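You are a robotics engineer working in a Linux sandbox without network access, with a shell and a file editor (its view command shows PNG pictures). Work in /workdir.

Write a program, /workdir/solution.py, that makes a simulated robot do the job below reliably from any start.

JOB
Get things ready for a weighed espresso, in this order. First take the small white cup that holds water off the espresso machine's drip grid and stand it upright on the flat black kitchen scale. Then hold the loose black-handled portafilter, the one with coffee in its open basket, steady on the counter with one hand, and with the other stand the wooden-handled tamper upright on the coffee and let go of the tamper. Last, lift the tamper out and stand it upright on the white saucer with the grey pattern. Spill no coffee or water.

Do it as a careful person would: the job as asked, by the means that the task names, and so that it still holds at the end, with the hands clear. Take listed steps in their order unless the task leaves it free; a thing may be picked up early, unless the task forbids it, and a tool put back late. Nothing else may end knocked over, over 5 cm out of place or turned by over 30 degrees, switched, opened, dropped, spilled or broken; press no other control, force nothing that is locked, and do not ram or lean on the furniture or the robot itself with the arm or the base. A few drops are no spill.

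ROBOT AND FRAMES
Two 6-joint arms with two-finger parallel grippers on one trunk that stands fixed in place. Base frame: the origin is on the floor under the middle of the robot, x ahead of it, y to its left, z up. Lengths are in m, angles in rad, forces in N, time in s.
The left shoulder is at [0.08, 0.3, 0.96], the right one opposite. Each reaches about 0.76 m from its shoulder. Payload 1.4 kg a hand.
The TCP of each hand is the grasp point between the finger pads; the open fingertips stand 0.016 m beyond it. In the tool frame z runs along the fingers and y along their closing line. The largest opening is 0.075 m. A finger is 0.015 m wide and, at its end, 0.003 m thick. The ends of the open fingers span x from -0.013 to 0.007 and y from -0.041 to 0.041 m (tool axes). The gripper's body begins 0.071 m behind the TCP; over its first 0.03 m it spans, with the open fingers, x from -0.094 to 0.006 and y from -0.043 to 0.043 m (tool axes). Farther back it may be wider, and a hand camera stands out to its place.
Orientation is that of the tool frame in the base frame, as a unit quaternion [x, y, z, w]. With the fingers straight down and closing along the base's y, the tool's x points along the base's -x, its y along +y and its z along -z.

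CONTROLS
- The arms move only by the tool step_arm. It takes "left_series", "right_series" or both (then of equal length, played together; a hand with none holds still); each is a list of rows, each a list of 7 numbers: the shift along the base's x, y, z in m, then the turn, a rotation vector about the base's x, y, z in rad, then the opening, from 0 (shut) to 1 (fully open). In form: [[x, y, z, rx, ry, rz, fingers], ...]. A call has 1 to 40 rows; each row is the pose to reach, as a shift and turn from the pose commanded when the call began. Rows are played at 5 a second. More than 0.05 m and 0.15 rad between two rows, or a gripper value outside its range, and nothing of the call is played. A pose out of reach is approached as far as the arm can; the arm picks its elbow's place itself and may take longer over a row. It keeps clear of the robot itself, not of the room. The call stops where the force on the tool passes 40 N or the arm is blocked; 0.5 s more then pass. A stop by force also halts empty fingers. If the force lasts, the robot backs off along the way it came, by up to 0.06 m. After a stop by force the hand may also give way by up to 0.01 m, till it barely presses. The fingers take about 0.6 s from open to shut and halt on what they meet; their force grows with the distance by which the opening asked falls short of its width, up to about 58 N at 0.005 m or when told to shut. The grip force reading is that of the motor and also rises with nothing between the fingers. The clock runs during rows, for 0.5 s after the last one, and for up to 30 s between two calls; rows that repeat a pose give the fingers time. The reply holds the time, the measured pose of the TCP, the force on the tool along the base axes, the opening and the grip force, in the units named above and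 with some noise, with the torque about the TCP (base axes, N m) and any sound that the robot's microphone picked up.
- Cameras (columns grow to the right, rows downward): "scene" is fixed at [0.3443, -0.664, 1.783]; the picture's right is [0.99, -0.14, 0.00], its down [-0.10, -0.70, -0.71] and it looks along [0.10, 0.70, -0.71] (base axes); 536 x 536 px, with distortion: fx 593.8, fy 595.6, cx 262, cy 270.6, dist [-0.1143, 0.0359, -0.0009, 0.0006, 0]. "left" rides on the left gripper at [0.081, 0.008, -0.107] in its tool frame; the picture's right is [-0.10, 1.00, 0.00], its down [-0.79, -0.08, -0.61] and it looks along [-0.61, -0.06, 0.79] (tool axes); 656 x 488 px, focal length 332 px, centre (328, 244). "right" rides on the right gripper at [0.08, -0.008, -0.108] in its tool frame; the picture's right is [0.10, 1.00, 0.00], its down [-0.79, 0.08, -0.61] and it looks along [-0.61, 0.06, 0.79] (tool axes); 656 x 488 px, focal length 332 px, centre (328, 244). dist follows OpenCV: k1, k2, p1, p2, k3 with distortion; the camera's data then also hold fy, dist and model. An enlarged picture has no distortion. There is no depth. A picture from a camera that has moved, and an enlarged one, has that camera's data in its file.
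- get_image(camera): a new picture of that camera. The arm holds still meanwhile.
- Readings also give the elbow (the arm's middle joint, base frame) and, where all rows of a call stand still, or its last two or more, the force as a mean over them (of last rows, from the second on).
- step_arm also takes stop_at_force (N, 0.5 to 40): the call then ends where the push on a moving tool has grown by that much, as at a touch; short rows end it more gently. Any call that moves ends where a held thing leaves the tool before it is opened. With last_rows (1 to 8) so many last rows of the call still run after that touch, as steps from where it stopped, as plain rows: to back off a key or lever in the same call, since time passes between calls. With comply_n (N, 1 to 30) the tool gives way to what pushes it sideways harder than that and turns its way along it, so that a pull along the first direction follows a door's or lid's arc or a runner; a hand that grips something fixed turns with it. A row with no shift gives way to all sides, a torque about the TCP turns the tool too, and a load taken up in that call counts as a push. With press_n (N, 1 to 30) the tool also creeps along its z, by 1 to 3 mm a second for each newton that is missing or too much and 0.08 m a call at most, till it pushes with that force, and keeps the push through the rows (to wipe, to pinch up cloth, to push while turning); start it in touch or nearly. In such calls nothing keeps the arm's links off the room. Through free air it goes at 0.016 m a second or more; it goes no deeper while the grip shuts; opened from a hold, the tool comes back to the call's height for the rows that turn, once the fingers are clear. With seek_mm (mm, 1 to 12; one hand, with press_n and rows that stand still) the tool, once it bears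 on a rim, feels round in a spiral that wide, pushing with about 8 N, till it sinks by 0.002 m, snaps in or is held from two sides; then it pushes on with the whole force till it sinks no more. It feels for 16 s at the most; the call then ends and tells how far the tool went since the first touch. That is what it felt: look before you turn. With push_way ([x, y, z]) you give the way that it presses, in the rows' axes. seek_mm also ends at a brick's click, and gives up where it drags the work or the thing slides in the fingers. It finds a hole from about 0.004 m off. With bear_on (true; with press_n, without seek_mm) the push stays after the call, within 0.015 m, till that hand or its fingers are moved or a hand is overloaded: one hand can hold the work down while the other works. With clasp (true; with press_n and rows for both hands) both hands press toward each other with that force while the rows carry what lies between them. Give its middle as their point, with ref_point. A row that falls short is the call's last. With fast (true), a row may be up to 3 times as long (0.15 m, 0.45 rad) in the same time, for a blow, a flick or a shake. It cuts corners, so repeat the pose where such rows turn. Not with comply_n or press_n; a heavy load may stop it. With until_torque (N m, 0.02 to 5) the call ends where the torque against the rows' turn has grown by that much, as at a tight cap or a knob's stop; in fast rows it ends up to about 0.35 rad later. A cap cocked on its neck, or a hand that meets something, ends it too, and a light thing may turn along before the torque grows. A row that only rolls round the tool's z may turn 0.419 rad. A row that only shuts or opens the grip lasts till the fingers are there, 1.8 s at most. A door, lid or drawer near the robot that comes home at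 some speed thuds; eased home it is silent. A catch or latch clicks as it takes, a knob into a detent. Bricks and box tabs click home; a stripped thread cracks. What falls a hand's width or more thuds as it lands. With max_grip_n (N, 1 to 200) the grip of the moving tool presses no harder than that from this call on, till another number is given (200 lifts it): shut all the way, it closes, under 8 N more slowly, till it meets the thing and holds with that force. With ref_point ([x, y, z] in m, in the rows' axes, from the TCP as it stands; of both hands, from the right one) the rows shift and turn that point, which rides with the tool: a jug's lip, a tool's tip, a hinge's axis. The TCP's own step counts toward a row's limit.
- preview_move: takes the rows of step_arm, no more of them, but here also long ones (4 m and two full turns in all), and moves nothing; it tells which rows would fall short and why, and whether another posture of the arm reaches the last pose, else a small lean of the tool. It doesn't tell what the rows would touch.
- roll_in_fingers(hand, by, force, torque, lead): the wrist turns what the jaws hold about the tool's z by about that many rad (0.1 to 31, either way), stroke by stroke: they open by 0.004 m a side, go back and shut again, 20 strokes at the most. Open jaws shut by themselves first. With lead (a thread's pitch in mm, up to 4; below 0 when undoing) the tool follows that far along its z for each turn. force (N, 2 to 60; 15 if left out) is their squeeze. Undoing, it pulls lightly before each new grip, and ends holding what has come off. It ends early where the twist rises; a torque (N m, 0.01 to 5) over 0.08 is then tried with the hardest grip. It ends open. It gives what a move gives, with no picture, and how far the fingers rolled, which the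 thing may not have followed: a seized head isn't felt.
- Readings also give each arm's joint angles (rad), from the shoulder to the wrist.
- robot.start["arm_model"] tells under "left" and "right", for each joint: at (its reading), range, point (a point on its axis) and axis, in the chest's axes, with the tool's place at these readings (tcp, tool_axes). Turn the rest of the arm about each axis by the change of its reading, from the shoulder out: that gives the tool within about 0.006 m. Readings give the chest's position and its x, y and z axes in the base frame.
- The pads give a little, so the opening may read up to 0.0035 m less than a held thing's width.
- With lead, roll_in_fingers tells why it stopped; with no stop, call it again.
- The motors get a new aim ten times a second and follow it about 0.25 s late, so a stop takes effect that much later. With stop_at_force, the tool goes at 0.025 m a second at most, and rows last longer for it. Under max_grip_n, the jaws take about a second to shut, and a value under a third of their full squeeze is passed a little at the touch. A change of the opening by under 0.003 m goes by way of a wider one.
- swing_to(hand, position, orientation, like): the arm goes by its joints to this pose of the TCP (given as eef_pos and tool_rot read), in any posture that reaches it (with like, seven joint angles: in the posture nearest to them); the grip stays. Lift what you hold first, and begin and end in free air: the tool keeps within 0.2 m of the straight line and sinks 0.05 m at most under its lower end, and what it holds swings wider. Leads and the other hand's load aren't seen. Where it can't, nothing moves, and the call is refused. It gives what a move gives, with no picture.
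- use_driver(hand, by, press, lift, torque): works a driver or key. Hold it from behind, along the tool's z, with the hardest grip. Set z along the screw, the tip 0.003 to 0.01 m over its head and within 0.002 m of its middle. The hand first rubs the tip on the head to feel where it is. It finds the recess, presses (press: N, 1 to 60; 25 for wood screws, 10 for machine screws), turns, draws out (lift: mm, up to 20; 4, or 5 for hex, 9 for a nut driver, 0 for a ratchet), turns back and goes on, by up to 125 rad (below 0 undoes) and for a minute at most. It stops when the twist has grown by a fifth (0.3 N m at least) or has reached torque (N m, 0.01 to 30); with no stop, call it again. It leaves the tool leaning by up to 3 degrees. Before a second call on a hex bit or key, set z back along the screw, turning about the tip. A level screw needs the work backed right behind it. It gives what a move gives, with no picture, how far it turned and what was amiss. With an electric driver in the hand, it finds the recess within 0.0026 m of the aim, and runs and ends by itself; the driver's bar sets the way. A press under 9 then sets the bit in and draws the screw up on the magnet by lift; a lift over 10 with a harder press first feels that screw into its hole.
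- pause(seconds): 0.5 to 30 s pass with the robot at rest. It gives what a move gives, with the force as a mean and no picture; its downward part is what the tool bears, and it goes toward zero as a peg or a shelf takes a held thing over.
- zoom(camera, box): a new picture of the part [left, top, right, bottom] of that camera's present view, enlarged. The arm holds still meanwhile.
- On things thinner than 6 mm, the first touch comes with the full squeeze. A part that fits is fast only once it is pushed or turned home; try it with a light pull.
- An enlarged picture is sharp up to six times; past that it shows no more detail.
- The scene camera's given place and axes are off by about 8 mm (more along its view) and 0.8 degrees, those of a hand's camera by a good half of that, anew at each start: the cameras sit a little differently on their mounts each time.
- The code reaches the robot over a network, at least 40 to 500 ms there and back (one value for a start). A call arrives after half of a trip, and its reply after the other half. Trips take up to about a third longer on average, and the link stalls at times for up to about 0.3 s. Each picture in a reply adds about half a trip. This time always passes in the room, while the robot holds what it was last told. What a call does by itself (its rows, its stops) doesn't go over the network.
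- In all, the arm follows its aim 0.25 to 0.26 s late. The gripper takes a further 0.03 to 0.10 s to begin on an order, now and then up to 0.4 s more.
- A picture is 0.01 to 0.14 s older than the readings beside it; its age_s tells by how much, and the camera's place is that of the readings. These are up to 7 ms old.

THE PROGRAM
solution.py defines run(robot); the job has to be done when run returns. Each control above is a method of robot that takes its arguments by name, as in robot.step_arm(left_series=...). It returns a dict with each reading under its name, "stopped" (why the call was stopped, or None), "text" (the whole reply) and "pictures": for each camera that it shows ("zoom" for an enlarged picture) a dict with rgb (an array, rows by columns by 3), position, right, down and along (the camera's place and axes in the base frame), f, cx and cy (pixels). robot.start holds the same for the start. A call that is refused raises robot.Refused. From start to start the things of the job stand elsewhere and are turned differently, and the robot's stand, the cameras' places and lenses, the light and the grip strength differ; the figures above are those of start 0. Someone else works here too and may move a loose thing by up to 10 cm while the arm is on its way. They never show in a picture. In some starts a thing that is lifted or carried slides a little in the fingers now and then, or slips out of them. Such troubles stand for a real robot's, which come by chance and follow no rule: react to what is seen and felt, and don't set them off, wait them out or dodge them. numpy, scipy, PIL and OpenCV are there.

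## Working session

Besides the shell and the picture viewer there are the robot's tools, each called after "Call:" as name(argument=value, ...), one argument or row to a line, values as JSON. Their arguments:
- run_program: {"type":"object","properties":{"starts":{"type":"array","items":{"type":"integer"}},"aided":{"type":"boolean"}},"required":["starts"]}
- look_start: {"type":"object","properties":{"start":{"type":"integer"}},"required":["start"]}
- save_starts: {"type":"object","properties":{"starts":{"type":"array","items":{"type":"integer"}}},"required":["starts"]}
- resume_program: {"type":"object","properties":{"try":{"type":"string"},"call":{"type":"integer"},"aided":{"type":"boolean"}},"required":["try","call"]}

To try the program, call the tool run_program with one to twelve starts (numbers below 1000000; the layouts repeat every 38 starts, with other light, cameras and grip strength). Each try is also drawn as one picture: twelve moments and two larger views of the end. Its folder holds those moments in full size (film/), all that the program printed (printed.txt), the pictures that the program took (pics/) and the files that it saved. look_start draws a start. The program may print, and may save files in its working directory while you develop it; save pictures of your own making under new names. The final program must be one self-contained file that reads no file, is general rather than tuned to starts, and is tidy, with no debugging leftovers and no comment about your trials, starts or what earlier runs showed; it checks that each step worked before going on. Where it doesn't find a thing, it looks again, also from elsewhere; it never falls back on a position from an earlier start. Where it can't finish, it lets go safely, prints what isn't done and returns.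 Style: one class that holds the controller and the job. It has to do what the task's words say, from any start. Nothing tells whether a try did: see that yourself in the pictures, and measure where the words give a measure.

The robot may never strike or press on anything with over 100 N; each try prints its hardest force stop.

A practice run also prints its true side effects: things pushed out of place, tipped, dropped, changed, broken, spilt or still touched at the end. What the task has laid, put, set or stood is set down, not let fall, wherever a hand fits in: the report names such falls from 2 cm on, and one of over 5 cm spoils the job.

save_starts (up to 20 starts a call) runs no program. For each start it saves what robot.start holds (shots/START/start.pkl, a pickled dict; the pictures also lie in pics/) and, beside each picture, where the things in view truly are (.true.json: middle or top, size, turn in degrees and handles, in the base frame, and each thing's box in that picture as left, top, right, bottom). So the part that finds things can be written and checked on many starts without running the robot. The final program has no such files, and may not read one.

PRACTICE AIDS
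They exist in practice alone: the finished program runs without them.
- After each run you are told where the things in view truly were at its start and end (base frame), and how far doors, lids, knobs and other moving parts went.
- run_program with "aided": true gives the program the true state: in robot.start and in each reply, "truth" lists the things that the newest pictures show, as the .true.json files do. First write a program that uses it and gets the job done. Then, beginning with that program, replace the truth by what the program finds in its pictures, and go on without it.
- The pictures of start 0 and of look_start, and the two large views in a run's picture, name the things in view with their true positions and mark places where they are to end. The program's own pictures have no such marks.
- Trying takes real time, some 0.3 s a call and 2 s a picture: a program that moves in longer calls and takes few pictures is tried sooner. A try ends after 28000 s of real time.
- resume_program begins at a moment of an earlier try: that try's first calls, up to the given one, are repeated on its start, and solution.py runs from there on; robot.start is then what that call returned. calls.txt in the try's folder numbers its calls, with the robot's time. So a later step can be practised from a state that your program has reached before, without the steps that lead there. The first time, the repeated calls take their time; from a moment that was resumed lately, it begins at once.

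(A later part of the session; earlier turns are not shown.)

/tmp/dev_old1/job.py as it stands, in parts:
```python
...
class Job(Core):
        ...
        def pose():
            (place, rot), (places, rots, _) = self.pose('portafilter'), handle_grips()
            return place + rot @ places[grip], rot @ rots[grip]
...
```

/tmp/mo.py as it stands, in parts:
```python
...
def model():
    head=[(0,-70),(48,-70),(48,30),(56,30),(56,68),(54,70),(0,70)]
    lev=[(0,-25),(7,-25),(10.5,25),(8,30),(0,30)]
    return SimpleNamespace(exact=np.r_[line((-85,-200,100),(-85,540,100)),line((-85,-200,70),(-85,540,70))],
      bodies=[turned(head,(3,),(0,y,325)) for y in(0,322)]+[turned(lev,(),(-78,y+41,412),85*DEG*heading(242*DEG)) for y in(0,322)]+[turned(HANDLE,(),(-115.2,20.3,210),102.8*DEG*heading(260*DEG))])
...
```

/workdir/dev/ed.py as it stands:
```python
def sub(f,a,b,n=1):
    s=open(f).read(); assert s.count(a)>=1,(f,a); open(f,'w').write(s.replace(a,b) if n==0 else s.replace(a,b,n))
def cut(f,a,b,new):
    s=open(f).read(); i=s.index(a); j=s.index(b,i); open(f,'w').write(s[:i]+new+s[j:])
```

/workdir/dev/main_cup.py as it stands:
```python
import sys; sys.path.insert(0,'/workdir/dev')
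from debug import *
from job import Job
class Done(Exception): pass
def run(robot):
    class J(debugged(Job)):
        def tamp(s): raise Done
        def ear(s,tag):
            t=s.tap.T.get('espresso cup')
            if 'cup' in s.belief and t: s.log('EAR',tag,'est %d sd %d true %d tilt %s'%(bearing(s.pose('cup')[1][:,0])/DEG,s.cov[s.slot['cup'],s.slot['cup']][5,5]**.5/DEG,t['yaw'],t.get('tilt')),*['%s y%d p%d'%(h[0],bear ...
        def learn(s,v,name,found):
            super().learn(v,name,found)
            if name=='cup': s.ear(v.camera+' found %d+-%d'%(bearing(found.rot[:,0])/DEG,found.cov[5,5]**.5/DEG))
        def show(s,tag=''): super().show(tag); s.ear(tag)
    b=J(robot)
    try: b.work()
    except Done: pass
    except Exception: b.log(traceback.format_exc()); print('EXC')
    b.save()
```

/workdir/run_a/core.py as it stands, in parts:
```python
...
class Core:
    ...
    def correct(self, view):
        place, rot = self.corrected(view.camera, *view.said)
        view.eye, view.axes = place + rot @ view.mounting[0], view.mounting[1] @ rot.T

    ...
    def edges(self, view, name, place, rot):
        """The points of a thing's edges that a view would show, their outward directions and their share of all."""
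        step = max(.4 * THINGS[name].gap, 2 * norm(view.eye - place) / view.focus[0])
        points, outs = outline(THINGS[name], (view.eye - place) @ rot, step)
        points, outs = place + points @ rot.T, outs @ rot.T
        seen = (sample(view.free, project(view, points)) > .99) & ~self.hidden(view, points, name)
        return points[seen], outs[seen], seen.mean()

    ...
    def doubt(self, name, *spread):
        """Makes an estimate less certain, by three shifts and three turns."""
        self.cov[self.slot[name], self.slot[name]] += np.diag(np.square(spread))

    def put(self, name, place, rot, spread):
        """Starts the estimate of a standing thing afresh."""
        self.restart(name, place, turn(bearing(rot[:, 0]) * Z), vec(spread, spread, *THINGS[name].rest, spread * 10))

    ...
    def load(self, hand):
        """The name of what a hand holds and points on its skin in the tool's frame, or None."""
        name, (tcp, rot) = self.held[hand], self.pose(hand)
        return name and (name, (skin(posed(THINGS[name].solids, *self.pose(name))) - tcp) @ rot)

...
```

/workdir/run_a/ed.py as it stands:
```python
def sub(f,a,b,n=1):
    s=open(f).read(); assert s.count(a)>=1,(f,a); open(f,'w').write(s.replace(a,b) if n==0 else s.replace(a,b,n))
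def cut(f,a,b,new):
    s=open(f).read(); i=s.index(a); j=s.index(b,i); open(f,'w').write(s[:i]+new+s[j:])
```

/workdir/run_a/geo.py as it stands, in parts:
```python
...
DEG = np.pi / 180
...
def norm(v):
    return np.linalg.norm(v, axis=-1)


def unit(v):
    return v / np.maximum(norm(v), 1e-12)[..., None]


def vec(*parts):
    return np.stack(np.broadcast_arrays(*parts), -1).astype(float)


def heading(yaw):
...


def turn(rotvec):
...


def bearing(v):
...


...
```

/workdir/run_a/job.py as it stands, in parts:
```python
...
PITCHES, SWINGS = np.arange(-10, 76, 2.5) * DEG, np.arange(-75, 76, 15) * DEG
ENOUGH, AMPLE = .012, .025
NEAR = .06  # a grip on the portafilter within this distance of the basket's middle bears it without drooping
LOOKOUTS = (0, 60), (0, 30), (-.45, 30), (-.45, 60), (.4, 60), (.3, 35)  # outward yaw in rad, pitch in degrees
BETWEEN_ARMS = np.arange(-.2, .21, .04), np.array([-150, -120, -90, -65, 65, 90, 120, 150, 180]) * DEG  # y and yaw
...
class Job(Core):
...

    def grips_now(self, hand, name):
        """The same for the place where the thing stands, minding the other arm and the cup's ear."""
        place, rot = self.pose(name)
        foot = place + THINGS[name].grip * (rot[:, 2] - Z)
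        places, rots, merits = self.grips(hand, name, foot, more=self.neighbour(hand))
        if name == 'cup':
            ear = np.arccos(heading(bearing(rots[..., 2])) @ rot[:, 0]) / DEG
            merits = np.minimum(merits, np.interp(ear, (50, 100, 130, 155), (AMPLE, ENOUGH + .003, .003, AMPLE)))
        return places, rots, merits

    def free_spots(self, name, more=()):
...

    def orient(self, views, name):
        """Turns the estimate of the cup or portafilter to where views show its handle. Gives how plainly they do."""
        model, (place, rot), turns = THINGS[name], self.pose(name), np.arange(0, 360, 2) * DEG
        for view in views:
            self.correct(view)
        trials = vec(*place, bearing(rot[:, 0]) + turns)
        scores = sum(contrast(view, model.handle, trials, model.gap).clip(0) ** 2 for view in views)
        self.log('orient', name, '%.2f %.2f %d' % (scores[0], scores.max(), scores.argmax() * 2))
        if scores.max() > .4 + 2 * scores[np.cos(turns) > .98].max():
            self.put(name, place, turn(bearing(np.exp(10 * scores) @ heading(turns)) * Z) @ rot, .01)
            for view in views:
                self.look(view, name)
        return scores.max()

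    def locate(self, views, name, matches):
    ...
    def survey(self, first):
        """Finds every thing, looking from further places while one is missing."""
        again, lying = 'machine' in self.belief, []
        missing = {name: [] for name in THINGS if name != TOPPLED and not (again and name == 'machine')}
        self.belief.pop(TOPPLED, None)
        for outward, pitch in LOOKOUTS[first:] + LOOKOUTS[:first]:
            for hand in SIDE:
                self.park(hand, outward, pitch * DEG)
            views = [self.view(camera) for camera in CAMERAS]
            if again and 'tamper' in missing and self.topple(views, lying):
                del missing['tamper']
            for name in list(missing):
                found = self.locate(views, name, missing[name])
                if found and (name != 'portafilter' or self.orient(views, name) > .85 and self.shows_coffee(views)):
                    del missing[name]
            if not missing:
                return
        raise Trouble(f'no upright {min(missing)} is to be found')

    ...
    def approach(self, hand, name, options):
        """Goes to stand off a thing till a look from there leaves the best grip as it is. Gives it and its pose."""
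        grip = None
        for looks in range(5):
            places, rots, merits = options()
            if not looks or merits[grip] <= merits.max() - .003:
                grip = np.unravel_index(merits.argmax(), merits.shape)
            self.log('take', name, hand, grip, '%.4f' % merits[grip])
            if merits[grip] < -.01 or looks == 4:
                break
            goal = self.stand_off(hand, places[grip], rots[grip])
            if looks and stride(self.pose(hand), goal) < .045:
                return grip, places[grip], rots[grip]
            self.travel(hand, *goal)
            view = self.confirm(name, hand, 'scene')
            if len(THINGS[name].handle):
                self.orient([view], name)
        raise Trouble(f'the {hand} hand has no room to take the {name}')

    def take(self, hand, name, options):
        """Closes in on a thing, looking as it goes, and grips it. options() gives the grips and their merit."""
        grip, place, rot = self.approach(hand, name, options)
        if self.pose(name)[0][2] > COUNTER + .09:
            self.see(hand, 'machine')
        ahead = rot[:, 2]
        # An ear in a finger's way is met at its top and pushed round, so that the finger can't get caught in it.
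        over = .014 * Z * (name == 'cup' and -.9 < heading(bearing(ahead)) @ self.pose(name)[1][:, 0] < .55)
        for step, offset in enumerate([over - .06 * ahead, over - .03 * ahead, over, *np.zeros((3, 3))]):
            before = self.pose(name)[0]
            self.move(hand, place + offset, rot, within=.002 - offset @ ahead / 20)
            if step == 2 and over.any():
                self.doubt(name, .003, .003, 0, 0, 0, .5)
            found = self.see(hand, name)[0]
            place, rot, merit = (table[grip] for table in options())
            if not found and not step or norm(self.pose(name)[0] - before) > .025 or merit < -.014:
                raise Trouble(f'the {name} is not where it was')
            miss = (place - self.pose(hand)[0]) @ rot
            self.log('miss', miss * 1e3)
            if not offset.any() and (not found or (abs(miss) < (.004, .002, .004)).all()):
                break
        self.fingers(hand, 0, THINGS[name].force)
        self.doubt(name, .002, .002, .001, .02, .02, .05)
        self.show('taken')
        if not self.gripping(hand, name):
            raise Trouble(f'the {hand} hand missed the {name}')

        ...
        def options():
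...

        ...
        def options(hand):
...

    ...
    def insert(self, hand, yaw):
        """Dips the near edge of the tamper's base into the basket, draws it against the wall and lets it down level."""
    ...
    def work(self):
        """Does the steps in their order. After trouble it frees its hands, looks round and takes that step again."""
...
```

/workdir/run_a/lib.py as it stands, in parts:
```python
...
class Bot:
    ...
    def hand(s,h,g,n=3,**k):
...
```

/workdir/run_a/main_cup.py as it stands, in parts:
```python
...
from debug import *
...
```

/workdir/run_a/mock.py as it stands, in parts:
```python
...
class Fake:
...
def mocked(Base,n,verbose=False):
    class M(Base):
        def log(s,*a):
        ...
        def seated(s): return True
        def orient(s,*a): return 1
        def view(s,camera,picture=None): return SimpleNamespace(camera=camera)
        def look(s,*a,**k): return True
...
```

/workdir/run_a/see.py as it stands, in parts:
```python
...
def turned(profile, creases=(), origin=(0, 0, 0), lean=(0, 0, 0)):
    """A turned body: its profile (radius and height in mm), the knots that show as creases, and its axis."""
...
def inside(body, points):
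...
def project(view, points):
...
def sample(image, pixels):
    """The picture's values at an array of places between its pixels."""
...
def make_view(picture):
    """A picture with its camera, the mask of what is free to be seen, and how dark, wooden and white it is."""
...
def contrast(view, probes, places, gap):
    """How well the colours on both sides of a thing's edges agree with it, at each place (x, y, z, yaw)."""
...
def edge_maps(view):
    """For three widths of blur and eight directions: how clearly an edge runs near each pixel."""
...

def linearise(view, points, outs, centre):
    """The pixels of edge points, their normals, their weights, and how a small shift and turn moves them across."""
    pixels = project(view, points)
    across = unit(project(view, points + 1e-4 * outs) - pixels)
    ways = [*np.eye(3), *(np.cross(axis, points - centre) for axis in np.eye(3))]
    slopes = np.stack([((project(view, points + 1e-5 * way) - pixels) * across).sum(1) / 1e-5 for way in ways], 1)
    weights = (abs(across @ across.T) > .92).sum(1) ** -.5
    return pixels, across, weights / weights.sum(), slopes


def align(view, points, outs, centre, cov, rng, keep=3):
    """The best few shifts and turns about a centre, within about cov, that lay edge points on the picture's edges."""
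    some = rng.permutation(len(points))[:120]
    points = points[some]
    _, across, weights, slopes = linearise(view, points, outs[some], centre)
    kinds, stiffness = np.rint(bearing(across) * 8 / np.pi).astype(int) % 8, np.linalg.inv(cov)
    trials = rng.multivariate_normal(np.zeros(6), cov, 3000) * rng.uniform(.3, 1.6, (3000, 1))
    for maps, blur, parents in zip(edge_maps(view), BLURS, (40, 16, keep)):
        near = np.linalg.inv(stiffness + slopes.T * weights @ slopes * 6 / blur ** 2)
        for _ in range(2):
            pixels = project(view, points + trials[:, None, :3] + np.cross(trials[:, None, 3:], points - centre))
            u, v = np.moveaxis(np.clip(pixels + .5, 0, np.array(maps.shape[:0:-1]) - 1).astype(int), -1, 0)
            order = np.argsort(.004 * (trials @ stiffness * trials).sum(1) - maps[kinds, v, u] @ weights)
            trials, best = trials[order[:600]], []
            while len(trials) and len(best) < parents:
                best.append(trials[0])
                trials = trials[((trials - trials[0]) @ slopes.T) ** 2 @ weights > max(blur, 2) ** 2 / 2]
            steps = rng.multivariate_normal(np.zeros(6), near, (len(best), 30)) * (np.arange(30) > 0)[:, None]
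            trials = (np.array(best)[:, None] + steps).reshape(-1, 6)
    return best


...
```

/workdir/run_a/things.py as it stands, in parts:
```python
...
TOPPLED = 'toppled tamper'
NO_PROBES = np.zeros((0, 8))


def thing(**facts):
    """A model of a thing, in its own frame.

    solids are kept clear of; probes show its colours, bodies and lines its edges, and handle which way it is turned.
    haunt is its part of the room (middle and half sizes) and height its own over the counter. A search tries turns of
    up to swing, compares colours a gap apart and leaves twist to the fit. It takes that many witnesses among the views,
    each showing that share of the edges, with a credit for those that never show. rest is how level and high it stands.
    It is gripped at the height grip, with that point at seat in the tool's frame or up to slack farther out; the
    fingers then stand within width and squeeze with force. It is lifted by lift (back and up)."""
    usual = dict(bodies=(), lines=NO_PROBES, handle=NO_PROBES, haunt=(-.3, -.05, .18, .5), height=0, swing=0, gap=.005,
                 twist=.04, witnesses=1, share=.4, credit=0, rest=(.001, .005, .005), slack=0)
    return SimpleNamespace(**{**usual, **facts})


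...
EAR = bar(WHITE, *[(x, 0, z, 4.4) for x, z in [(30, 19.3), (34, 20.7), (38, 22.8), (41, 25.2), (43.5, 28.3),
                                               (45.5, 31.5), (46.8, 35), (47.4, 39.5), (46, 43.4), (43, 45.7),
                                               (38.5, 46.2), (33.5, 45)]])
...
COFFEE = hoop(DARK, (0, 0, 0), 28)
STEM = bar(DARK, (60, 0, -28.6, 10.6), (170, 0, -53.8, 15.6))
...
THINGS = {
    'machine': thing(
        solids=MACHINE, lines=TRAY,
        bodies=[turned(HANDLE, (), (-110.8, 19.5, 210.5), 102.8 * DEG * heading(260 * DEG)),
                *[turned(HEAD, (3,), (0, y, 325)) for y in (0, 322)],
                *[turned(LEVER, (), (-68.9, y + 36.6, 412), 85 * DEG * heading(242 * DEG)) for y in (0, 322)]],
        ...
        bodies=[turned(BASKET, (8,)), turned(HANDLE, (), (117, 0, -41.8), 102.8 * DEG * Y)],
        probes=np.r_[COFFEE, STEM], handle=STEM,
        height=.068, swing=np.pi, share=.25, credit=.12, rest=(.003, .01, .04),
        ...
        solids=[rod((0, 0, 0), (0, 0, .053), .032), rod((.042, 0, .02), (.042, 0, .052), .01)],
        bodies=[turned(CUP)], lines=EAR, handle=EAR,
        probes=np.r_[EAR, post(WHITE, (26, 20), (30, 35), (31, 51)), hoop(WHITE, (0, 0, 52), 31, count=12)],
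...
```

View /tmp/a.png

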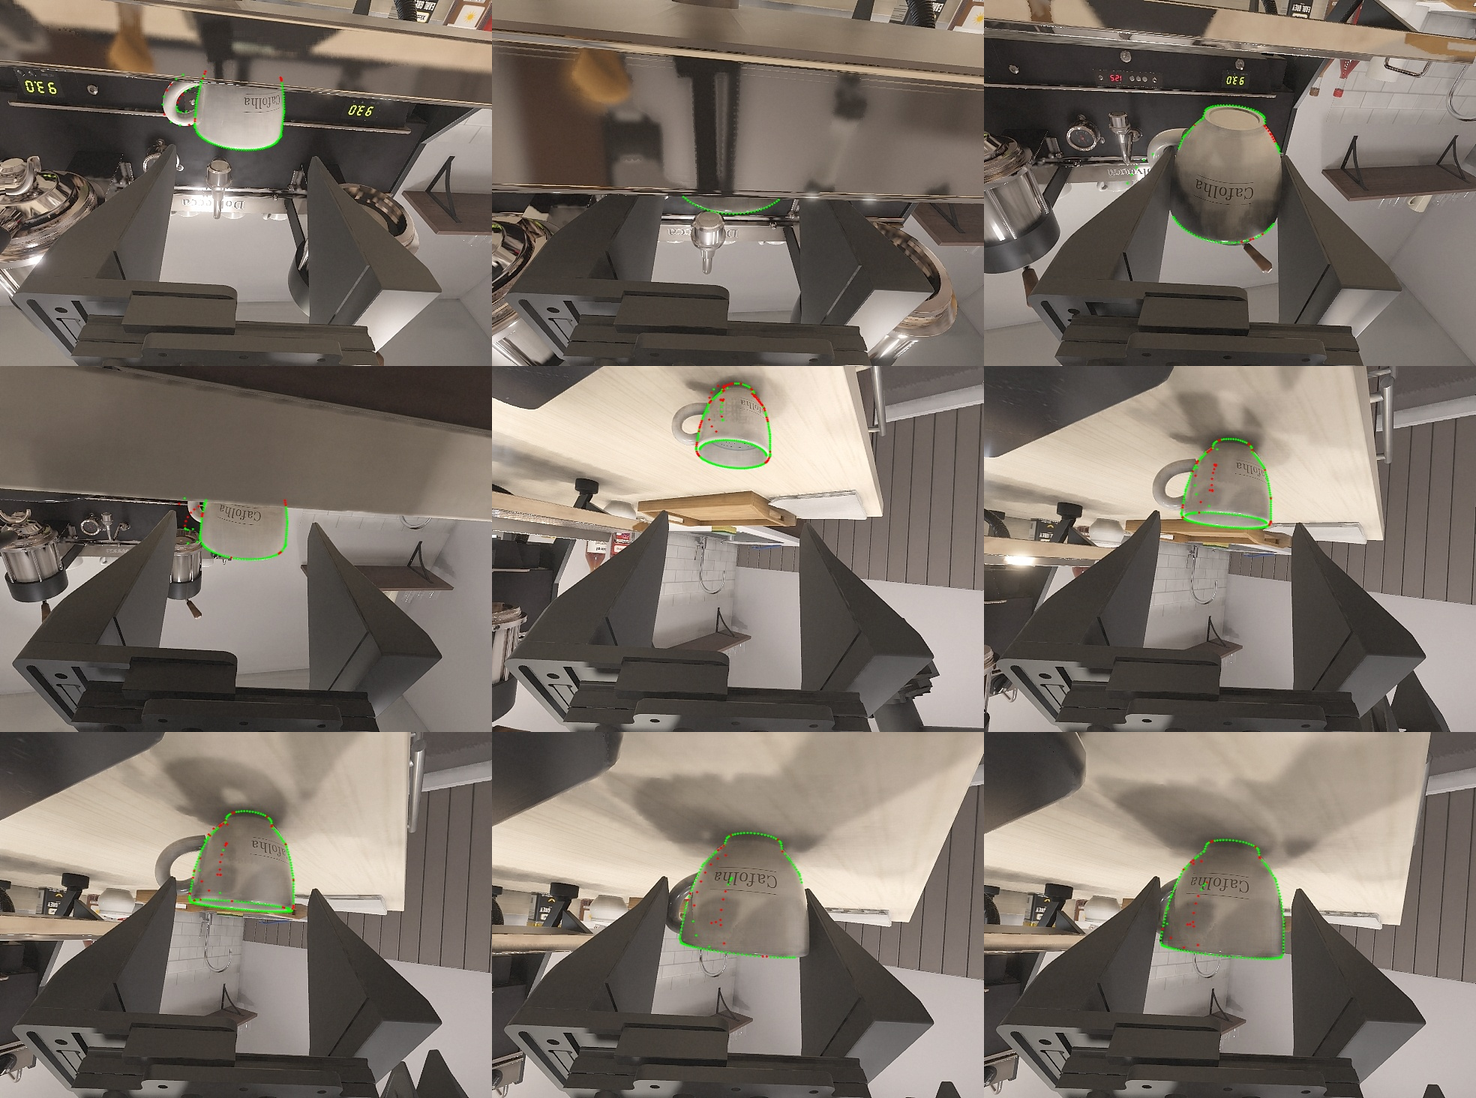

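```bash
cd /workdir; ls -la runs/*/rec.pkl | wc -l; du -sh runs; nproc; cat dev/rec.py dev/offline.py; cat > /tmp/r1.py <<'E'
import sys,pickle,glob; sys.path.insert(0,'/workdir/dev')
from core import *
out=[]
for f in sorted(glob.glob('/workdir/runs/*/rec.pkl')):
    try: R=pickle.load(open(f,'rb'))
    except Exception as e: continue
    last={}
    for r in R:
        if r['name']=='cup' and r['found'] and r['true'] and r['true'][0] is not None and r['found'][2]>.62 and norm(r['found'][0]-r['true'][0])<.03: last[r['call'],r['camera']]=r
    for r in last.values(): r['run']=f.split('/')[-2]; out.append(r)
print(len(out)); pickle.dump(out,open('/tmp/cups.pkl','wb'))
E
python /tmp/r1.py
```

```text
70
9.3G	runs
2
from debug import *
import pickle
def load(run):
    out=[]
    for r in pickle.load(open(f'/workdir/runs/{run}/rec.pkl','rb')):
        v=make_view(dict(rgb=r['rgb'],position=r['eye'],right=r['axes'][0],down=r['axes'][1],along=r['axes'][2],f=r['focus'][0],fy=r['focus'][1],cx=r['centre'][0]+.5,cy=r['centre'][1]+.5,dist=r['dist']))
        v.free=r['free'].astype(np.float32); v.camera=r['camera']; r['v']=v; out.append(r)
    return out
def crop(v,f,P,half=110,zoom=3,dots=True):
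    im=draw(v,[f] if dots else [],zoom=zoom); u,w=(project(v,P)*zoom).astype(int); h=half*zoom
    u=min(max(u,0),im.shape[1]); w=min(max(w,0),im.shape[0]); im=np.pad(im,((h,h),(h,h),(0,0))); return im[w:w+2*h,u:u+2*h]
"Runs look() again on recorded views."
from rec import *
from truth import layout
import sys; sys.path.insert(0,'/workdir')
from mont import mont
class Stub(Core):
    def __init__(s,start,seed=0):
        s.rng=np.random.default_rng(seed); s.belief={'machine':(layout(start%38)['o']+(.783,.07,.905),np.eye(3))}; s.held=dict.fromkeys(SIDE)
        s.slot = {name: slice(6 * i, 6 * i + 6) for i, name in enumerate([*CAMERAS, *THINGS])}; s.cov=np.eye(len(s.slot)*6)*1e-8
    def body(s,hand): return np.full((1,3),9.),np.array([.01])
    def log(s,*a): pass
    def note(s,v,name,matches,best): s.matches,s.best=matches,best
    def learn(s,v,name,found): s.found=found
    def again(s,r,sd=.005,noise=0,about=False,prior=None):
        p,R=prior or r['prior']; n=r['name']; v=r['v']; v.pivot=v.eye; s.found=s.best=None
        s.belief[n]=p+s.rng.normal(0,noise,3),R; s.cov[s.slot[n],s.slot[n]]=np.diag(vec(sd,sd,sd,.03,.03,THINGS[n].twist)**2)
        return s.look(v,n,about)Traceback (most recent call last):
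  File "/tmp/r1.py", line 9, in <module>
    if r['name']=='cup' and r['found'] and r['true'] and r['true'][0] is not None and r['found'][2]>.62 and norm(r['found'][0]-r['true'][0])<.03: last[r['call'],r['camera']]=r
       ~^^^^^^^^
KeyError: 'name'
```

```bash
cd /workdir; sed -i "s/if r\['name'\]=='cup'/if r.get('name')=='cup'/" /tmp/r1.py; python /tmp/r1.py; cat > /tmp/r2.py <<'E'
import sys,pickle; sys.path.insert(0,'/workdir/dev')
from debug import *
R=pickle.load(open('/tmp/cups.pkl','rb'))
def mk(r):
    v=make_view(dict(rgb=r['rgb'],position=r['eye'],right=r['axes'][0],down=r['axes'][1],along=r['axes'][2],f=r['focus'][0],fy=r['focus'][1],cx=r['centre'][0]+.5,cy=r['centre'][1]+.5,dist=r['dist']))
    v.free=r['free'].astype(np.float32); v.camera=r['camera']; return v
if __name__=='__main__':
  import collections
  c=collections.Counter()
  for r in R:
    p,rot,q=r['found']; d=r['eye']-p
    c[r['camera']=='scene',p[2]>.99,'far' if norm(d)>.3 else 'mid' if norm(d)>.17 else 'near',d[2]>.06]+=1
  for k in sorted(c): print(k,c[k])
E
python /tmp/r2.py
```

```text
1097
(False, np.False_, 'far', np.True_) 50
(False, np.False_, 'mid', np.False_) 68
(False, np.False_, 'mid', np.True_) 118
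(False, np.False_, 'near', np.False_) 344
(False, np.False_, 'near', np.True_) 15
(False, np.True_, 'far', np.False_) 5
(False, np.True_, 'far', np.True_) 87
(False, np.True_, 'mid', np.False_) 119
(False, np.True_, 'mid', np.True_) 6
(False, np.True_, 'near', np.False_) 206
(True, np.False_, 'far', np.True_) 41
(True, np.True_, 'far', np.True_) 38
```

```bash
cd /workdir; cat > /tmp/r3.py <<'E'
import sys,pickle; sys.path.insert(0,'/tmp')
from r2 import *
turns=np.arange(0,360,3)*DEG
body=THINGS['cup'].bodies[0]
def scan(v,p,rot):
    rots=rot@turn(turns[:,None]*Z); RT=np.swapaxes(rots,1,2)
    pts=p+EAR[:,:3]@RT; ax=EAR[:,3:6]@RT; out=unit(np.cross(ax,v.eye-pts)); e=pts+out*EAR[:,6:7]
    way=unit(v.eye-e); loc=((e-p)@rot)[...,None,:]+(way@rot)[...,None,:]*np.arange(-.08,.08,.003)[:,None]
    ins=inside(body,loc); clear=~ins.any(-1); front=~ins[...,27:].any(-1)
    px=project(v,e); across=unit(project(v,e+1e-4*out)-px); kinds=np.rint(bearing(across)*8/np.pi).astype(int)%8
    seen=sample(v.free,px)>.99
    o={}
    for k in 1,2:
        m=edge_maps(v)[k]; u,w=np.moveaxis(np.clip(px+.5,0,np.array(m.shape[:0:-1])-1).astype(int),-1,0)
        o['e%d'%k]=((m[kinds,w,u]-.2)*seen*clear).mean(1)
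        o['f%d'%k]=((m[kinds,w,u]-.2)*seen*front).mean(1)
    # colour difference
    g=.0035; a=project(v,e-out*g); b=project(v,e+out*g); L=np.log(v.image+8); d=sample(L,a)-sample(L,b); ok=(sample(v.free,a)*sample(v.free,b)>.99)
    dd=np.clip(d/.25,-1,1)
    o['c']=norm((dd*(ok*clear)[...,None]).mean(1))/3**.5
    o['vis']=(seen*clear).mean(1)
    trials=vec(*p,bearing(rot[:,0])+turns); o['old']=contrast(v,EAR,trials,.004).clip(0)**2
    return o
res=[]
for i,r in enumerate(R):
    p,rot,q=r['found']; d=r['eye']-p
    if norm(d)<.15: continue
    v=mk(r); o=scan(v,p,rot); o.update(i=i,cam=r['camera'],d=d,p=p,q=q,t=(r['true'][1]-bearing(rot[:,0])),run=r['run'],k=r['k']); res.append(o)
pickle.dump(res,open('/tmp/scan.pkl','wb')); print(len(res))
E
OMP_NUM_THREADS=1 python /tmp/r3.py; cat > /tmp/r4.py <<'E'
import pickle,numpy as np
res=pickle.load(open('/tmp/scan.pkl','rb')); turns=np.arange(0,360,3)
for title,sel in (('hand counter',lambda o:o['cam']!='scene' and o['p'][2]<.95 and o['d'][2]>.04 and np.linalg.norm(o['d'])<.3),('hand grid',lambda o:o['cam']!='scene' and o['p'][2]>.99 and np.linalg.norm(o['d'])<.3),('hand far',lambda o:o['cam']!='scene' and np.linalg.norm(o['d'])>.3),('scene',lambda o:o['cam']=='scene')):
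    S=[o for o in res if sel(o)]; print(title,len(S))
    for key in 'e1','e2','f1','f2','c','old':
        err=np.array([abs((turns[o[key].argmax()]-np.degrees(o['t'])+180)%360-180) for o in S]); m=np.array([o[key].max() for o in S]); vis=np.array([o['vis'][int(round(np.degrees(o['t'])%360/3))%120] for o in S])
        big=vis>.5
        print('  ',key,'visible n%d ok %d'%(big.sum(),(err[big]<20).sum()),'right scores',np.percentile(m[err<20],(5,25,50)).round(2) if (err<20).any() else '', 'wrong n%d'%(err>=20).sum(),np.percentile(m[err>=20],(50,90,100)).round(2) if (err>=20).any() else '')
E
python /tmp/r4.py
```

```text
618
hand counter 185
   e1 visible n53 ok 52 right scores [0.1  0.16 0.28] wrong n83 [0.11 0.17 0.33]
   e2 visible n53 ok 52 right scores [0.06 0.12 0.21] wrong n78 [0.08 0.13 0.22]
   f1 visible n53 ok 53 right scores [0.13 0.25 0.39] wrong n96 [0.16 0.2  0.31]
   f2 visible n53 ok 53 right scores [0.07 0.13 0.24] wrong n74 [0.07 0.11 0.18]
   c visible n53 ok 39 right scores [0.43 0.53 0.77] wrong n138 [0.43 0.53 0.91]
   old visible n53 ok 14 right scores [0.08 0.16 0.25] wrong n146 [0.17 0.38 0.65]
hand grid 160
   e1 visible n159 ok 153 right scores [0.31 0.48 0.52] wrong n7 [0.15 0.31 0.49]
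   e2 visible n159 ok 153 right scores [0.25 0.45 0.53] wrong n7 [0.08 0.42 0.45]
   f1 visible n159 ok 152 right scores [0.33 0.48 0.52] wrong n8 [0.18 0.28 0.49]
   f2 visible n159 ok 152 right scores [0.27 0.45 0.53] wrong n8 [0.09 0.42 0.45]
   c visible n159 ok 129 right scores [0.52 0.82 0.94] wrong n31 [0.65 1.   1.  ]
   old visible n159 ok 123 right scores [0.31 0.73 0.88] wrong n37 [0.34 0.93 1.  ]
hand far 142
   e1 visible n94 ok 85 right scores [0.25 0.43 0.48] wrong n43 [0.34 0.44 0.51]
   e2 visible n94 ok 87 right scores [0.13 0.34 0.46] wrong n40 [0.17 0.32 0.55]
   f1 visible n94 ok 84 right scores [0.26 0.46 0.49] wrong n23 [0.26 0.47 0.51]
   f2 visible n94 ok 87 right scores [0.13 0.4  0.48] wrong n19 [0.11 0.41 0.55]
   c visible n94 ok 79 right scores [0.4  0.68 0.94] wrong n57 [0.53 0.82 1.  ]
   old visible n94 ok 84 right scores [0.15 0.69 0.95] wrong n30 [0.27 0.61 1.  ]
scene 79
   e1 visible n38 ok 28 right scores [0.34 0.42 0.5 ] wrong n48 [0.37 0.41 0.49]
   e2 visible n38 ok 32 right scores [0.21 0.26 0.36] wrong n37 [0.25 0.32 0.42]
   f1 visible n38 ok 32 right scores [0.38 0.44 0.49] wrong n17 [0.4  0.45 0.49]
   f2 visible n38 ok 33 right scores [0.26 0.36 0.45] wrong n16 [0.29 0.35 0.42]
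   c visible n38 ok 34 right scores [0.45 0.59 0.7 ] wrong n42 [0.5 0.7 0.8]
   old visible n38 ok 35 right scores [0.23 0.42 0.57] wrong n12 [0.32 0.42 0.45]
```

```bash
cd /workdir; cat > /tmp/r5.py <<'E'
import pickle,numpy as np
res=pickle.load(open('/tmp/scan.pkl','rb')); turns=np.arange(0,360,3)
import sys; sys.path.insert(0,'/tmp')
from r2 import *
wrap=lambda a:(a+180)%360-180
for title,sel in (('hand counter',lambda o:o['cam']!='scene' and o['p'][2]<.95 and o['d'][2]>.04 and norm(o['d'])<.3),('hand grid',lambda o:o['cam']!='scene' and o['p'][2]>.99 and norm(o['d'])<.3)):
    S=[o for o in res if sel(o)]; print(title)
    for key in 'f1','f2':
        rows=[]
        for o in S:
            t=np.degrees(o['t']); near=abs(wrap(turns-t))<14
            th=abs(wrap(np.degrees(R[o['i']]['true'][1]-bearing(-o['d']))))
            rows.append((th,o[key][near].max(),o[key][~near].max(),o[key].max()-o[key][near].max()))
        rows=np.array(rows)
        for a,b in (0,30),(30,50),(50,70),(70,110),(110,140),(140,181):
            k=(rows[:,0]>=a)&(rows[:,0]<b)
            if k.any(): print('  ',key,a,b,'n',k.sum(),'true score',np.percentile(rows[k,1],(0,10,50)).round(2),'false margin',np.sort(rows[k,3])[-4:].round(2))
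    for o in S:
        t=np.degrees(o['t']); near=abs(wrap(turns-t))<14
        if o['f2'].max()-o['f2'][near].max()>.15: print(o['run'],o['k'],'best off by',wrap(turns[o['f2'].argmax()]-t).round(),o['f2'].max().round(2),o['q'].round(2),o['d'].round(2))
E
python /tmp/r5.py
```

```text
hand counter
   f1 0 30 n 49 true score [0. 0. 0.] false margin [0.23 0.25 0.27 0.31]
   f1 30 50 n 51 true score [0.   0.04 0.1 ] false margin [0.15 0.16 0.16 0.17]
   f1 50 70 n 32 true score [0.  0.  0.2] false margin [0.09 0.09 0.11 0.12]
   f1 70 110 n 25 true score [0.28 0.32 0.51] false margin [0. 0. 0. 0.]
   f1 110 140 n 17 true score [0.33 0.37 0.47] false margin [0. 0. 0. 0.]
   f1 140 181 n 11 true score [0.34 0.4  0.42] false margin [0. 0. 0. 0.]
   f2 0 30 n 49 true score [0. 0. 0.] false margin [0.16 0.16 0.17 0.18]
   f2 30 50 n 51 true score [0.   0.02 0.07] false margin [0.07 0.07 0.09 0.1 ]
   f2 50 70 n 32 true score [0.   0.   0.18] false margin [0.03 0.03 0.04 0.05]
   f2 70 110 n 25 true score [0.27 0.28 0.51] false margin [0. 0. 0. 0.]
   f2 110 140 n 17 true score [0.18 0.23 0.45] false margin [0. 0. 0. 0.]
   f2 140 181 n 11 true score [0.21 0.22 0.37] false margin [0. 0. 0. 0.]
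031_start196 42 best off by -43.0 0.16 0.76 [-0.13  0.13  0.07]
031_start196 43 best off by -36.0 0.16 0.84 [-0.12  0.12  0.05]
034_start218 42 best off by 100.0 0.17 0.7 [-0.15  0.12  0.07]
034_start218 44 best off by 116.0 0.18 0.8 [-0.13  0.11  0.05]
hand grid
   f1 50 70 n 13 true score [0.29 0.33 0.41] false margin [0. 0. 0. 0.]
   f1 70 110 n 133 true score [0.03 0.38 0.52] false margin [0.09 0.1  0.11 0.13]
   f1 110 140 n 14 true score [0.01 0.12 0.48] false margin [0.   0.   0.01 0.14]
   f2 50 70 n 13 true score [0.22 0.26 0.32] false margin [0. 0. 0. 0.]
   f2 70 110 n 133 true score [0.02 0.34 0.53] false margin [0.02 0.03 0.07 0.07]
   f2 110 140 n 14 true score [0.   0.09 0.44] false margin [0.01 0.03 0.04 0.07]
```

```bash
cd /workdir; cp -r dev bak/dev_v2; cat > /tmp/p1.py <<'E'
import sys; sys.path.insert(0,'/workdir/dev')
from ed import sub
import os; os.chdir('/workdir/dev')
sub('see.py','''def linearise(view, points, outs, centre):''','''def clearness(maps, pixels, across):
    """What edge maps hold at pixels, for edges with these normals."""
    u, v = np.moveaxis(np.clip(pixels + .5, 0, np.array(maps.shape[:0:-1]) - 1).astype(int), -1, 0)
    return maps[np.rint(bearing(across) * 8 / np.pi).astype(int) % 8, v, u]


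def evidence(view, points, outs):
    """About how many edge points lie on the picture's edges, beyond those that would by chance."""
    pixels = project(view, points)
    across = project(view, points + 1e-4 * outs) - pixels
    return np.mean([(clearness(maps, pixels, across) - .2).sum() for maps in edge_maps(view)[1:]])


def linearise(view, points, outs, centre):''')
sub('see.py','''    kinds, stiffness = np.rint(bearing(across) * 8 / np.pi).astype(int) % 8, np.linalg.inv(cov)
''','''    stiffness = np.linalg.inv(cov)
''')
sub('see.py','''            u, v = np.moveaxis(np.clip(pixels + .5, 0, np.array(maps.shape[:0:-1]) - 1).astype(int), -1, 0)
            order = np.argsort(.004 * (trials @ stiffness * trials).sum(1) - maps[kinds, v, u] @ weights)
''','''            order = np.argsort(.004 * (trials @ stiffness * trials).sum(1) - clearness(maps, pixels, across) @ weights)
''')
sub('things.py',"probes=np.r_[COFFEE, STEM], handle=STEM,","probes=np.r_[COFFEE, STEM],")
sub('things.py',"lines=EAR, handle=EAR,","lines=EAR,")
sub('things.py',"lines=NO_PROBES, handle=NO_PROBES, haunt=(-.3, -.05, .18, .5), height=0, swing=0, gap=.005,\n                 twist=.04, witnesses=1,","lines=np.zeros((0, 8)), haunt=(-.3, -.05, .18, .5), height=0, swing=0, gap=.005, twist=.04,\n                 witnesses=1,")
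sub('things.py',"NO_PROBES = np.zeros((0, 8))\n","")
sub('things.py',"solids are kept clear of; probes show its colours, bodies and lines its edges, and handle which way it is turned.","solids are kept clear of; probes show its colours, and bodies and lines its edges.")
sub('job.py','''    def orient(self, views, name):
        """Turns the estimate of the cup or portafilter to where views show its handle. Gives how plainly they do."""
        model, (place, rot), turns = THINGS[name], self.pose(name), np.arange(0, 360, 2) * DEG
        for view in views:
            self.correct(view)
        trials = vec(*place, bearing(rot[:, 0]) + turns)
        scores = sum(contrast(view, model.handle, trials, model.gap).clip(0) ** 2 for view in views)
        self.log('orient', name, '%.2f %.2f %d' % (scores[0], scores.max(), scores.argmax() * 2))
        if scores.max() > .4 + 2 * scores[np.cos(turns) > .98].max():
            self.put(name, place, turn(bearing(np.exp(10 * scores) @ heading(turns)) * Z) @ rot, .01)
            for view in views:
                self.look(view, name)
        return scores.max()
''','''    def swivel(self, name, angle, *views):
        """Turns the estimate of a standing thing about the upright, and settles it on some views."""
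        place, rot = self.pose(name)
        self.put(name, place, turn(angle * Z) @ rot, .01)
        for view in views:
            self.look(view, name)

    def find_handle(self, *views):
        """Turns the estimate of the portafilter to where views show its handle. Gives how plainly they do."""
        (place, rot), turns = self.pose('portafilter'), np.arange(0, 360, 2) * DEG
        for view in views:
            self.correct(view)
        scores = sum(contrast(view, STEM, vec(*place, bearing(rot[:, 0]) + turns), .005).clip(0) ** 2 for view in views)
        self.log('orient', '%.2f %.2f %d' % (scores[0], scores.max(), scores.argmax() * 2))
        if scores.max() > .4 + 2 * scores[np.cos(turns) > .98].max():
            self.swivel('portafilter', bearing(np.exp(10 * scores) @ heading(turns)), *views)
        return scores.max()

    def find_ear(self, view):
        """Turns the estimate of the cup to where a view shows its ear, if that is plainly somewhere else."""
        (place, rot), turns = self.pose('cup'), np.arange(0, 360, 4) * DEG
        self.correct(view)
        scores = vec(*[evidence(view, *self.edges(view, 'cup', place, turn(angle * Z) @ rot)[:2]) for angle in turns])
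        self.log('orient ear', '%.1f %.1f %d' % (scores[np.cos(turns) > .97].max() - np.median(scores), scores.max() - np.median(scores), scores.argmax() * 4))
        if scores.max() > 5 + scores[np.cos(turns) > .97].max():
            self.swivel('cup', turns[scores.argmax()], view)
''')
sub('job.py',"self.orient(views, name) > .85","self.find_handle(*views) > .85")
sub('job.py','''            if len(THINGS[name].handle):
                self.orient([view], name)
''','''            if name == 'cup':
                self.find_ear(view)
            elif name == 'portafilter':
                self.find_handle(view)
''')
sub('job.py','''            ear = np.arccos(heading(bearing(rots[..., 2])) @ rot[:, 0]) / DEG
            merits = np.minimum(merits, np.interp(ear, (50, 100, 130, 155), (AMPLE, ENOUGH + .003, .003, AMPLE)))
''','''            ear = abs(self.ear(rots)) / DEG
            level = np.interp(ear, (50, 100, 130, 155), (AMPLE, ENOUGH + .003, .003, AMPLE))
            steep = np.interp(ear, (35, 55, 65, 155, 175), (AMPLE, .008, -.004, -.004, ENOUGH))
            merits = np.minimum(merits, np.where(PITCHES < 16 * DEG, level, steep))
''')
sub('job.py','''    def grips_now(self''','''    def ear(self, rots):
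        """The angle from the way that the fingers point to the cup's ear, seen from above."""
        return (bearing(self.pose('cup')[1][:, 0]) - bearing(rots[..., 2]) + np.pi) % (2 * np.pi) - np.pi

    def grips_now(self''')
sub('job.py','''        ahead = rot[:, 2]
        # An ear in a finger's way is met at its top and pushed round, so that the finger can't get caught in it.
        over = .014 * Z * (name == 'cup' and -.9 < heading(bearing(ahead)) @ self.pose(name)[1][:, 0] < .55)
''','''        ahead, over = rot[:, 2], np.zeros(3)
        if name == 'cup' and EAR_AHEAD - .1 < abs(self.ear(rot)) < 2.7:
            # An ear in a finger's way is met level with its top and pushed round, so that the finger isn't caught in it.
            ahead, over = heading(bearing(ahead)), (.014 - .014 * ahead[2]) * Z
''')
sub('job.py','''                self.doubt(name, .003, .003, 0, 0, 0, .5)
''','''                self.swivel(name, np.clip(self.ear(rot), -EAR_AHEAD, EAR_AHEAD) - self.ear(rot))
''')
sub('job.py','''LOOKOUTS =''','''EAR_AHEAD = 66 * DEG  # a finger that passes the cup pushes its ear to this angle
LOOKOUTS =''')
sub('mock.py',"def orient(s,*a): return 1","def find_handle(s,*a): return 1\n        def find_ear(s,*a): pass")
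E
python /tmp/p1.py; grep -n "swivel\|EAR_AHEAD" dev/job.py
```

```text
10:EAR_AHEAD = 66 * DEG  # a finger that passes the cup pushes its ear to this angle
263:    def swivel(self, name, angle, *views):
278:            self.swivel('portafilter', bearing(np.exp(10 * scores) @ heading(turns)), *views)
288:            self.swivel('cup', turns[scores.argmax()], view)
383:        if name == 'cup' and EAR_AHEAD - .1 < abs(self.ear(rot)) < 2.7:
390:                self.swivel(name, np.clip(self.ear(rot), -EAR_AHEAD, EAR_AHEAD) - self.ear(rot))
```

```bash
cd /workdir; cat > /tmp/p2.py <<'E'
import sys; sys.path.insert(0,'/workdir/dev')
from ed import sub
import os; os.chdir('/workdir/dev')
sub('job.py','''    def swivel(self, name, angle, *views):
        """Turns the estimate of a standing thing about the upright, and settles it on some views."""
        place, rot = self.pose(name)
        self.put(name, place, turn(angle * Z) @ rot, .01)
        for view in views:
            self.look(view, name)

''','')
sub('job.py','''            self.swivel('portafilter', bearing(np.exp(10 * scores) @ heading(turns)), *views)
        return scores.max()
''','''            self.put('portafilter', place, turn(bearing(np.exp(10 * scores) @ heading(turns)) * Z) @ rot, .01)
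            for view in views:
                self.look(view, 'portafilter')
        return scores.max()

    def turn_ear(self, angle):
        """Turns the estimate of the cup about the upright."""
        place, rot = self.pose('cup')
        self.belief['cup'] = place, turn(angle * Z) @ rot
        self.doubt('cup', .003, .003, 0, 0, 0, .1)
''')
sub('job.py','''            self.swivel('cup', turns[scores.argmax()], view)
''','''            self.turn_ear(turns[scores.argmax()])
            self.look(view, 'cup')
''')
sub('job.py',"self.swivel(name, np.clip(","self.turn_ear(np.clip(")
E
python /tmp/p2.py; cat > /tmp/e2.py <<'E'
"The cup's grips as chosen."
import sys,io,contextlib; sys.path.insert(0,'/tmp/snap')
from mock import *
from job import *
class Stop(Exception): pass
for n in map(int,sys.argv[1:]):
    b=mocked(Job,n); ap=b.approach; st=[]
    def a(hand,name,options):
        g,p,r=ap(hand,name,options); st.append('%s y%d p%d ear%d m%.3f at%s'%(hand[0],bearing(r[:,2])/DEG,np.arcsin(-r[2,2])/DEG,b.ear(r)/DEG,options()[2][g],p[:2].round(2))); return g,p,r
    def t(): raise Stop
    b.approach=a; b.tamp=t
    try: b.work()
    except Stop: pass
    print(n,' | '.join(st),[l for l in b.lines if 'TROUBLE' in l] or '',flush=True)
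E
cp dev/*.py /tmp/snap/; (OMP_NUM_THREADS=1 python /tmp/e2.py $(seq 0 18) > /tmp/o1 2>&1 &  OMP_NUM_THREADS=1 python /tmp/e2.py $(seq 19 37) > /tmp/o2 2>&1; wait); cat /tmp/o1 /tmp/o2
```

```text
0 l y-19 p7 ear-78 m0.021 at[0.77 0.25] | l y-35 p37 ear-35 m0.023 at[0.39 0.45] 
1 r y4 p-2 ear-102 m0.011 at[ 0.77 -0.05] | l y-24 p32 ear-33 m0.023 at[0.39 0.15] 
2 l y-11 p5 ear-86 m0.021 at[0.77 0.35] | l y-23 p37 ear-35 m0.023 at[0.39 0.55] 
3 l y-11 p5 ear-86 m0.021 at[0.77 0.35] | l y-23 p37 ear-35 m0.023 at[0.39 0.55] 
4 l y-12 p7 ear-85 m0.021 at[0.77 0.15] | l y-51 p39 ear-36 m0.023 at[0.39 0.35] 
5 l y-12 p7 ear-85 m0.021 at[0.77 0.15] | l y-51 p39 ear-36 m0.023 at[0.39 0.35] 
6 l y-12 p5 ear-85 m0.022 at[0.77 0.15] | l y-42 p37 ear-35 m0.023 at[0.39 0.  ] 
7 l y-11 p5 ear-86 m0.021 at[0.77 0.35] | l y-23 p37 ear-35 m0.023 at[0.39 0.55] 
8 l y-12 p7 ear-85 m0.021 at[0.77 0.15] | l y-51 p39 ear-36 m0.023 at[0.39 0.35] 
9 l y-11 p5 ear-86 m0.021 at[0.77 0.35] | l y-23 p37 ear-35 m0.023 at[0.39 0.55] 
10 l y-19 p7 ear-78 m0.021 at[0.77 0.25] | l y-35 p37 ear-35 m0.023 at[0.39 0.45] 
11 l y-12 p7 ear-85 m0.021 at[0.77 0.15] | l y-51 p39 ear-36 m0.023 at[0.39 0.35] 
12 r y4 p-2 ear-102 m0.011 at[ 0.77 -0.05] | l y-24 p32 ear-33 m0.023 at[0.39 0.15] 
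13 l y-11 p5 ear-86 m0.021 at[0.77 0.35] | l y-23 p37 ear-35 m0.023 at[0.39 0.55] 
14 l y-19 p7 ear-78 m0.021 at[0.77 0.25] | l y-35 p37 ear-35 m0.023 at[0.39 0.45] 
15 l y-19 p7 ear-78 m0.021 at[0.77 0.25] | l y-35 p37 ear-35 m0.023 at[0.39 0.45] 
16 l y-19 p7 ear-78 m0.021 at[0.77 0.25] | l y-30 p37 ear-35 m0.023 at[0.39 0.1 ] 
17 r y-19 p7 ear-78 m0.021 at[ 0.77 -0.35] | r y-35 p37 ear-35 m0.023 at[ 0.39 -0.15] 
18 l y-19 p7 ear-78 m0.021 at[0.77 0.25] | l y-35 p37 ear-35 m0.023 at[0.39 0.45] 
19 l y-11 p5 ear-86 m0.021 at[0.77 0.35] | l y-23 p37 ear-35 m0.023 at[0.39 0.55] 
20 l y-12 p5 ear-85 m0.022 at[0.77 0.15] | l y-42 p37 ear-35 m0.023 at[0.39 0.  ] 
21 l y-12 p7 ear-85 m0.021 at[0.77 0.15] | l y-51 p39 ear-36 m0.023 at[0.39 0.35] 
22 l y-12 p7 ear-85 m0.021 at[0.77 0.15] | l y-51 p39 ear-36 m0.023 at[0.39 0.35] 
23 l y-11 p5 ear-86 m0.021 at[0.77 0.35] | l y-31 p37 ear-20 m0.023 at[0.39 0.2 ] 
24 l y-11 p5 ear-86 m0.021 at[0.77 0.35] | l y-23 p37 ear-35 m0.023 at[0.39 0.55] 
25 l y-11 p5 ear-86 m0.021 at[0.77 0.35] | l y-31 p37 ear-20 m0.023 at[0.39 0.2 ] 
26 l y-19 p7 ear-78 m0.021 at[0.77 0.25] | l y-35 p37 ear-35 m0.023 at[0.39 0.45] 
27 l y-19 p7 ear-78 m0.021 at[0.77 0.25] | l y-35 p37 ear-35 m0.023 at[0.39 0.45] 
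28 l y-8 p5 ear-89 m0.021 at[0.77 0.2 ] | l y-36 p37 ear-35 m0.023 at[0.39 0.05] 
29 r y4 p-2 ear-102 m0.011 at[ 0.77 -0.05] | l y-24 p32 ear-33 m0.023 at[0.39 0.15] 
30 l y-12 p5 ear-85 m0.022 at[0.77 0.15] | l y-42 p37 ear-35 m0.023 at[0.39 0.  ] 
31 l y-11 p5 ear-86 m0.021 at[0.77 0.35] | l y-23 p37 ear-35 m0.023 at[0.39 0.55] 
32 l y-11 p5 ear-86 m0.021 at[0.77 0.35] | l y-23 p37 ear-35 m0.023 at[0.39 0.55] 
33 l y-7 p-7 ear-90 m0.006 at[0.82 0.2 ] | l y-52 p37 ear-36 m0.023 at[ 0.41 -0.15] 
34 l y-12 p7 ear-85 m0.021 at[0.77 0.15] | l y-51 p39 ear-36 m0.023 at[0.39 0.35] 
35 l y-19 p7 ear-78 m0.021 at[0.77 0.25] | l y-35 p37 ear-35 m0.023 at[0.39 0.45] 
36 r y-3 p7 ear-94 m0.020 at[ 0.77 -0.15] | l y-36 p32 ear-27 m0.023 at[0.39 0.05] 
37 l y-11 p5 ear-86 m0.021 at[0.77 0.35] | l y-31 p37 ear-20 m0.023 at[0.39 0.2 ] 
```

```bash
cd /workdir; cp dev/*.py run_a/; sed 's#/workdir/dev#/workdir/run_a#' dev/main_cup.py > solution.py
```

```text
(no output)
```

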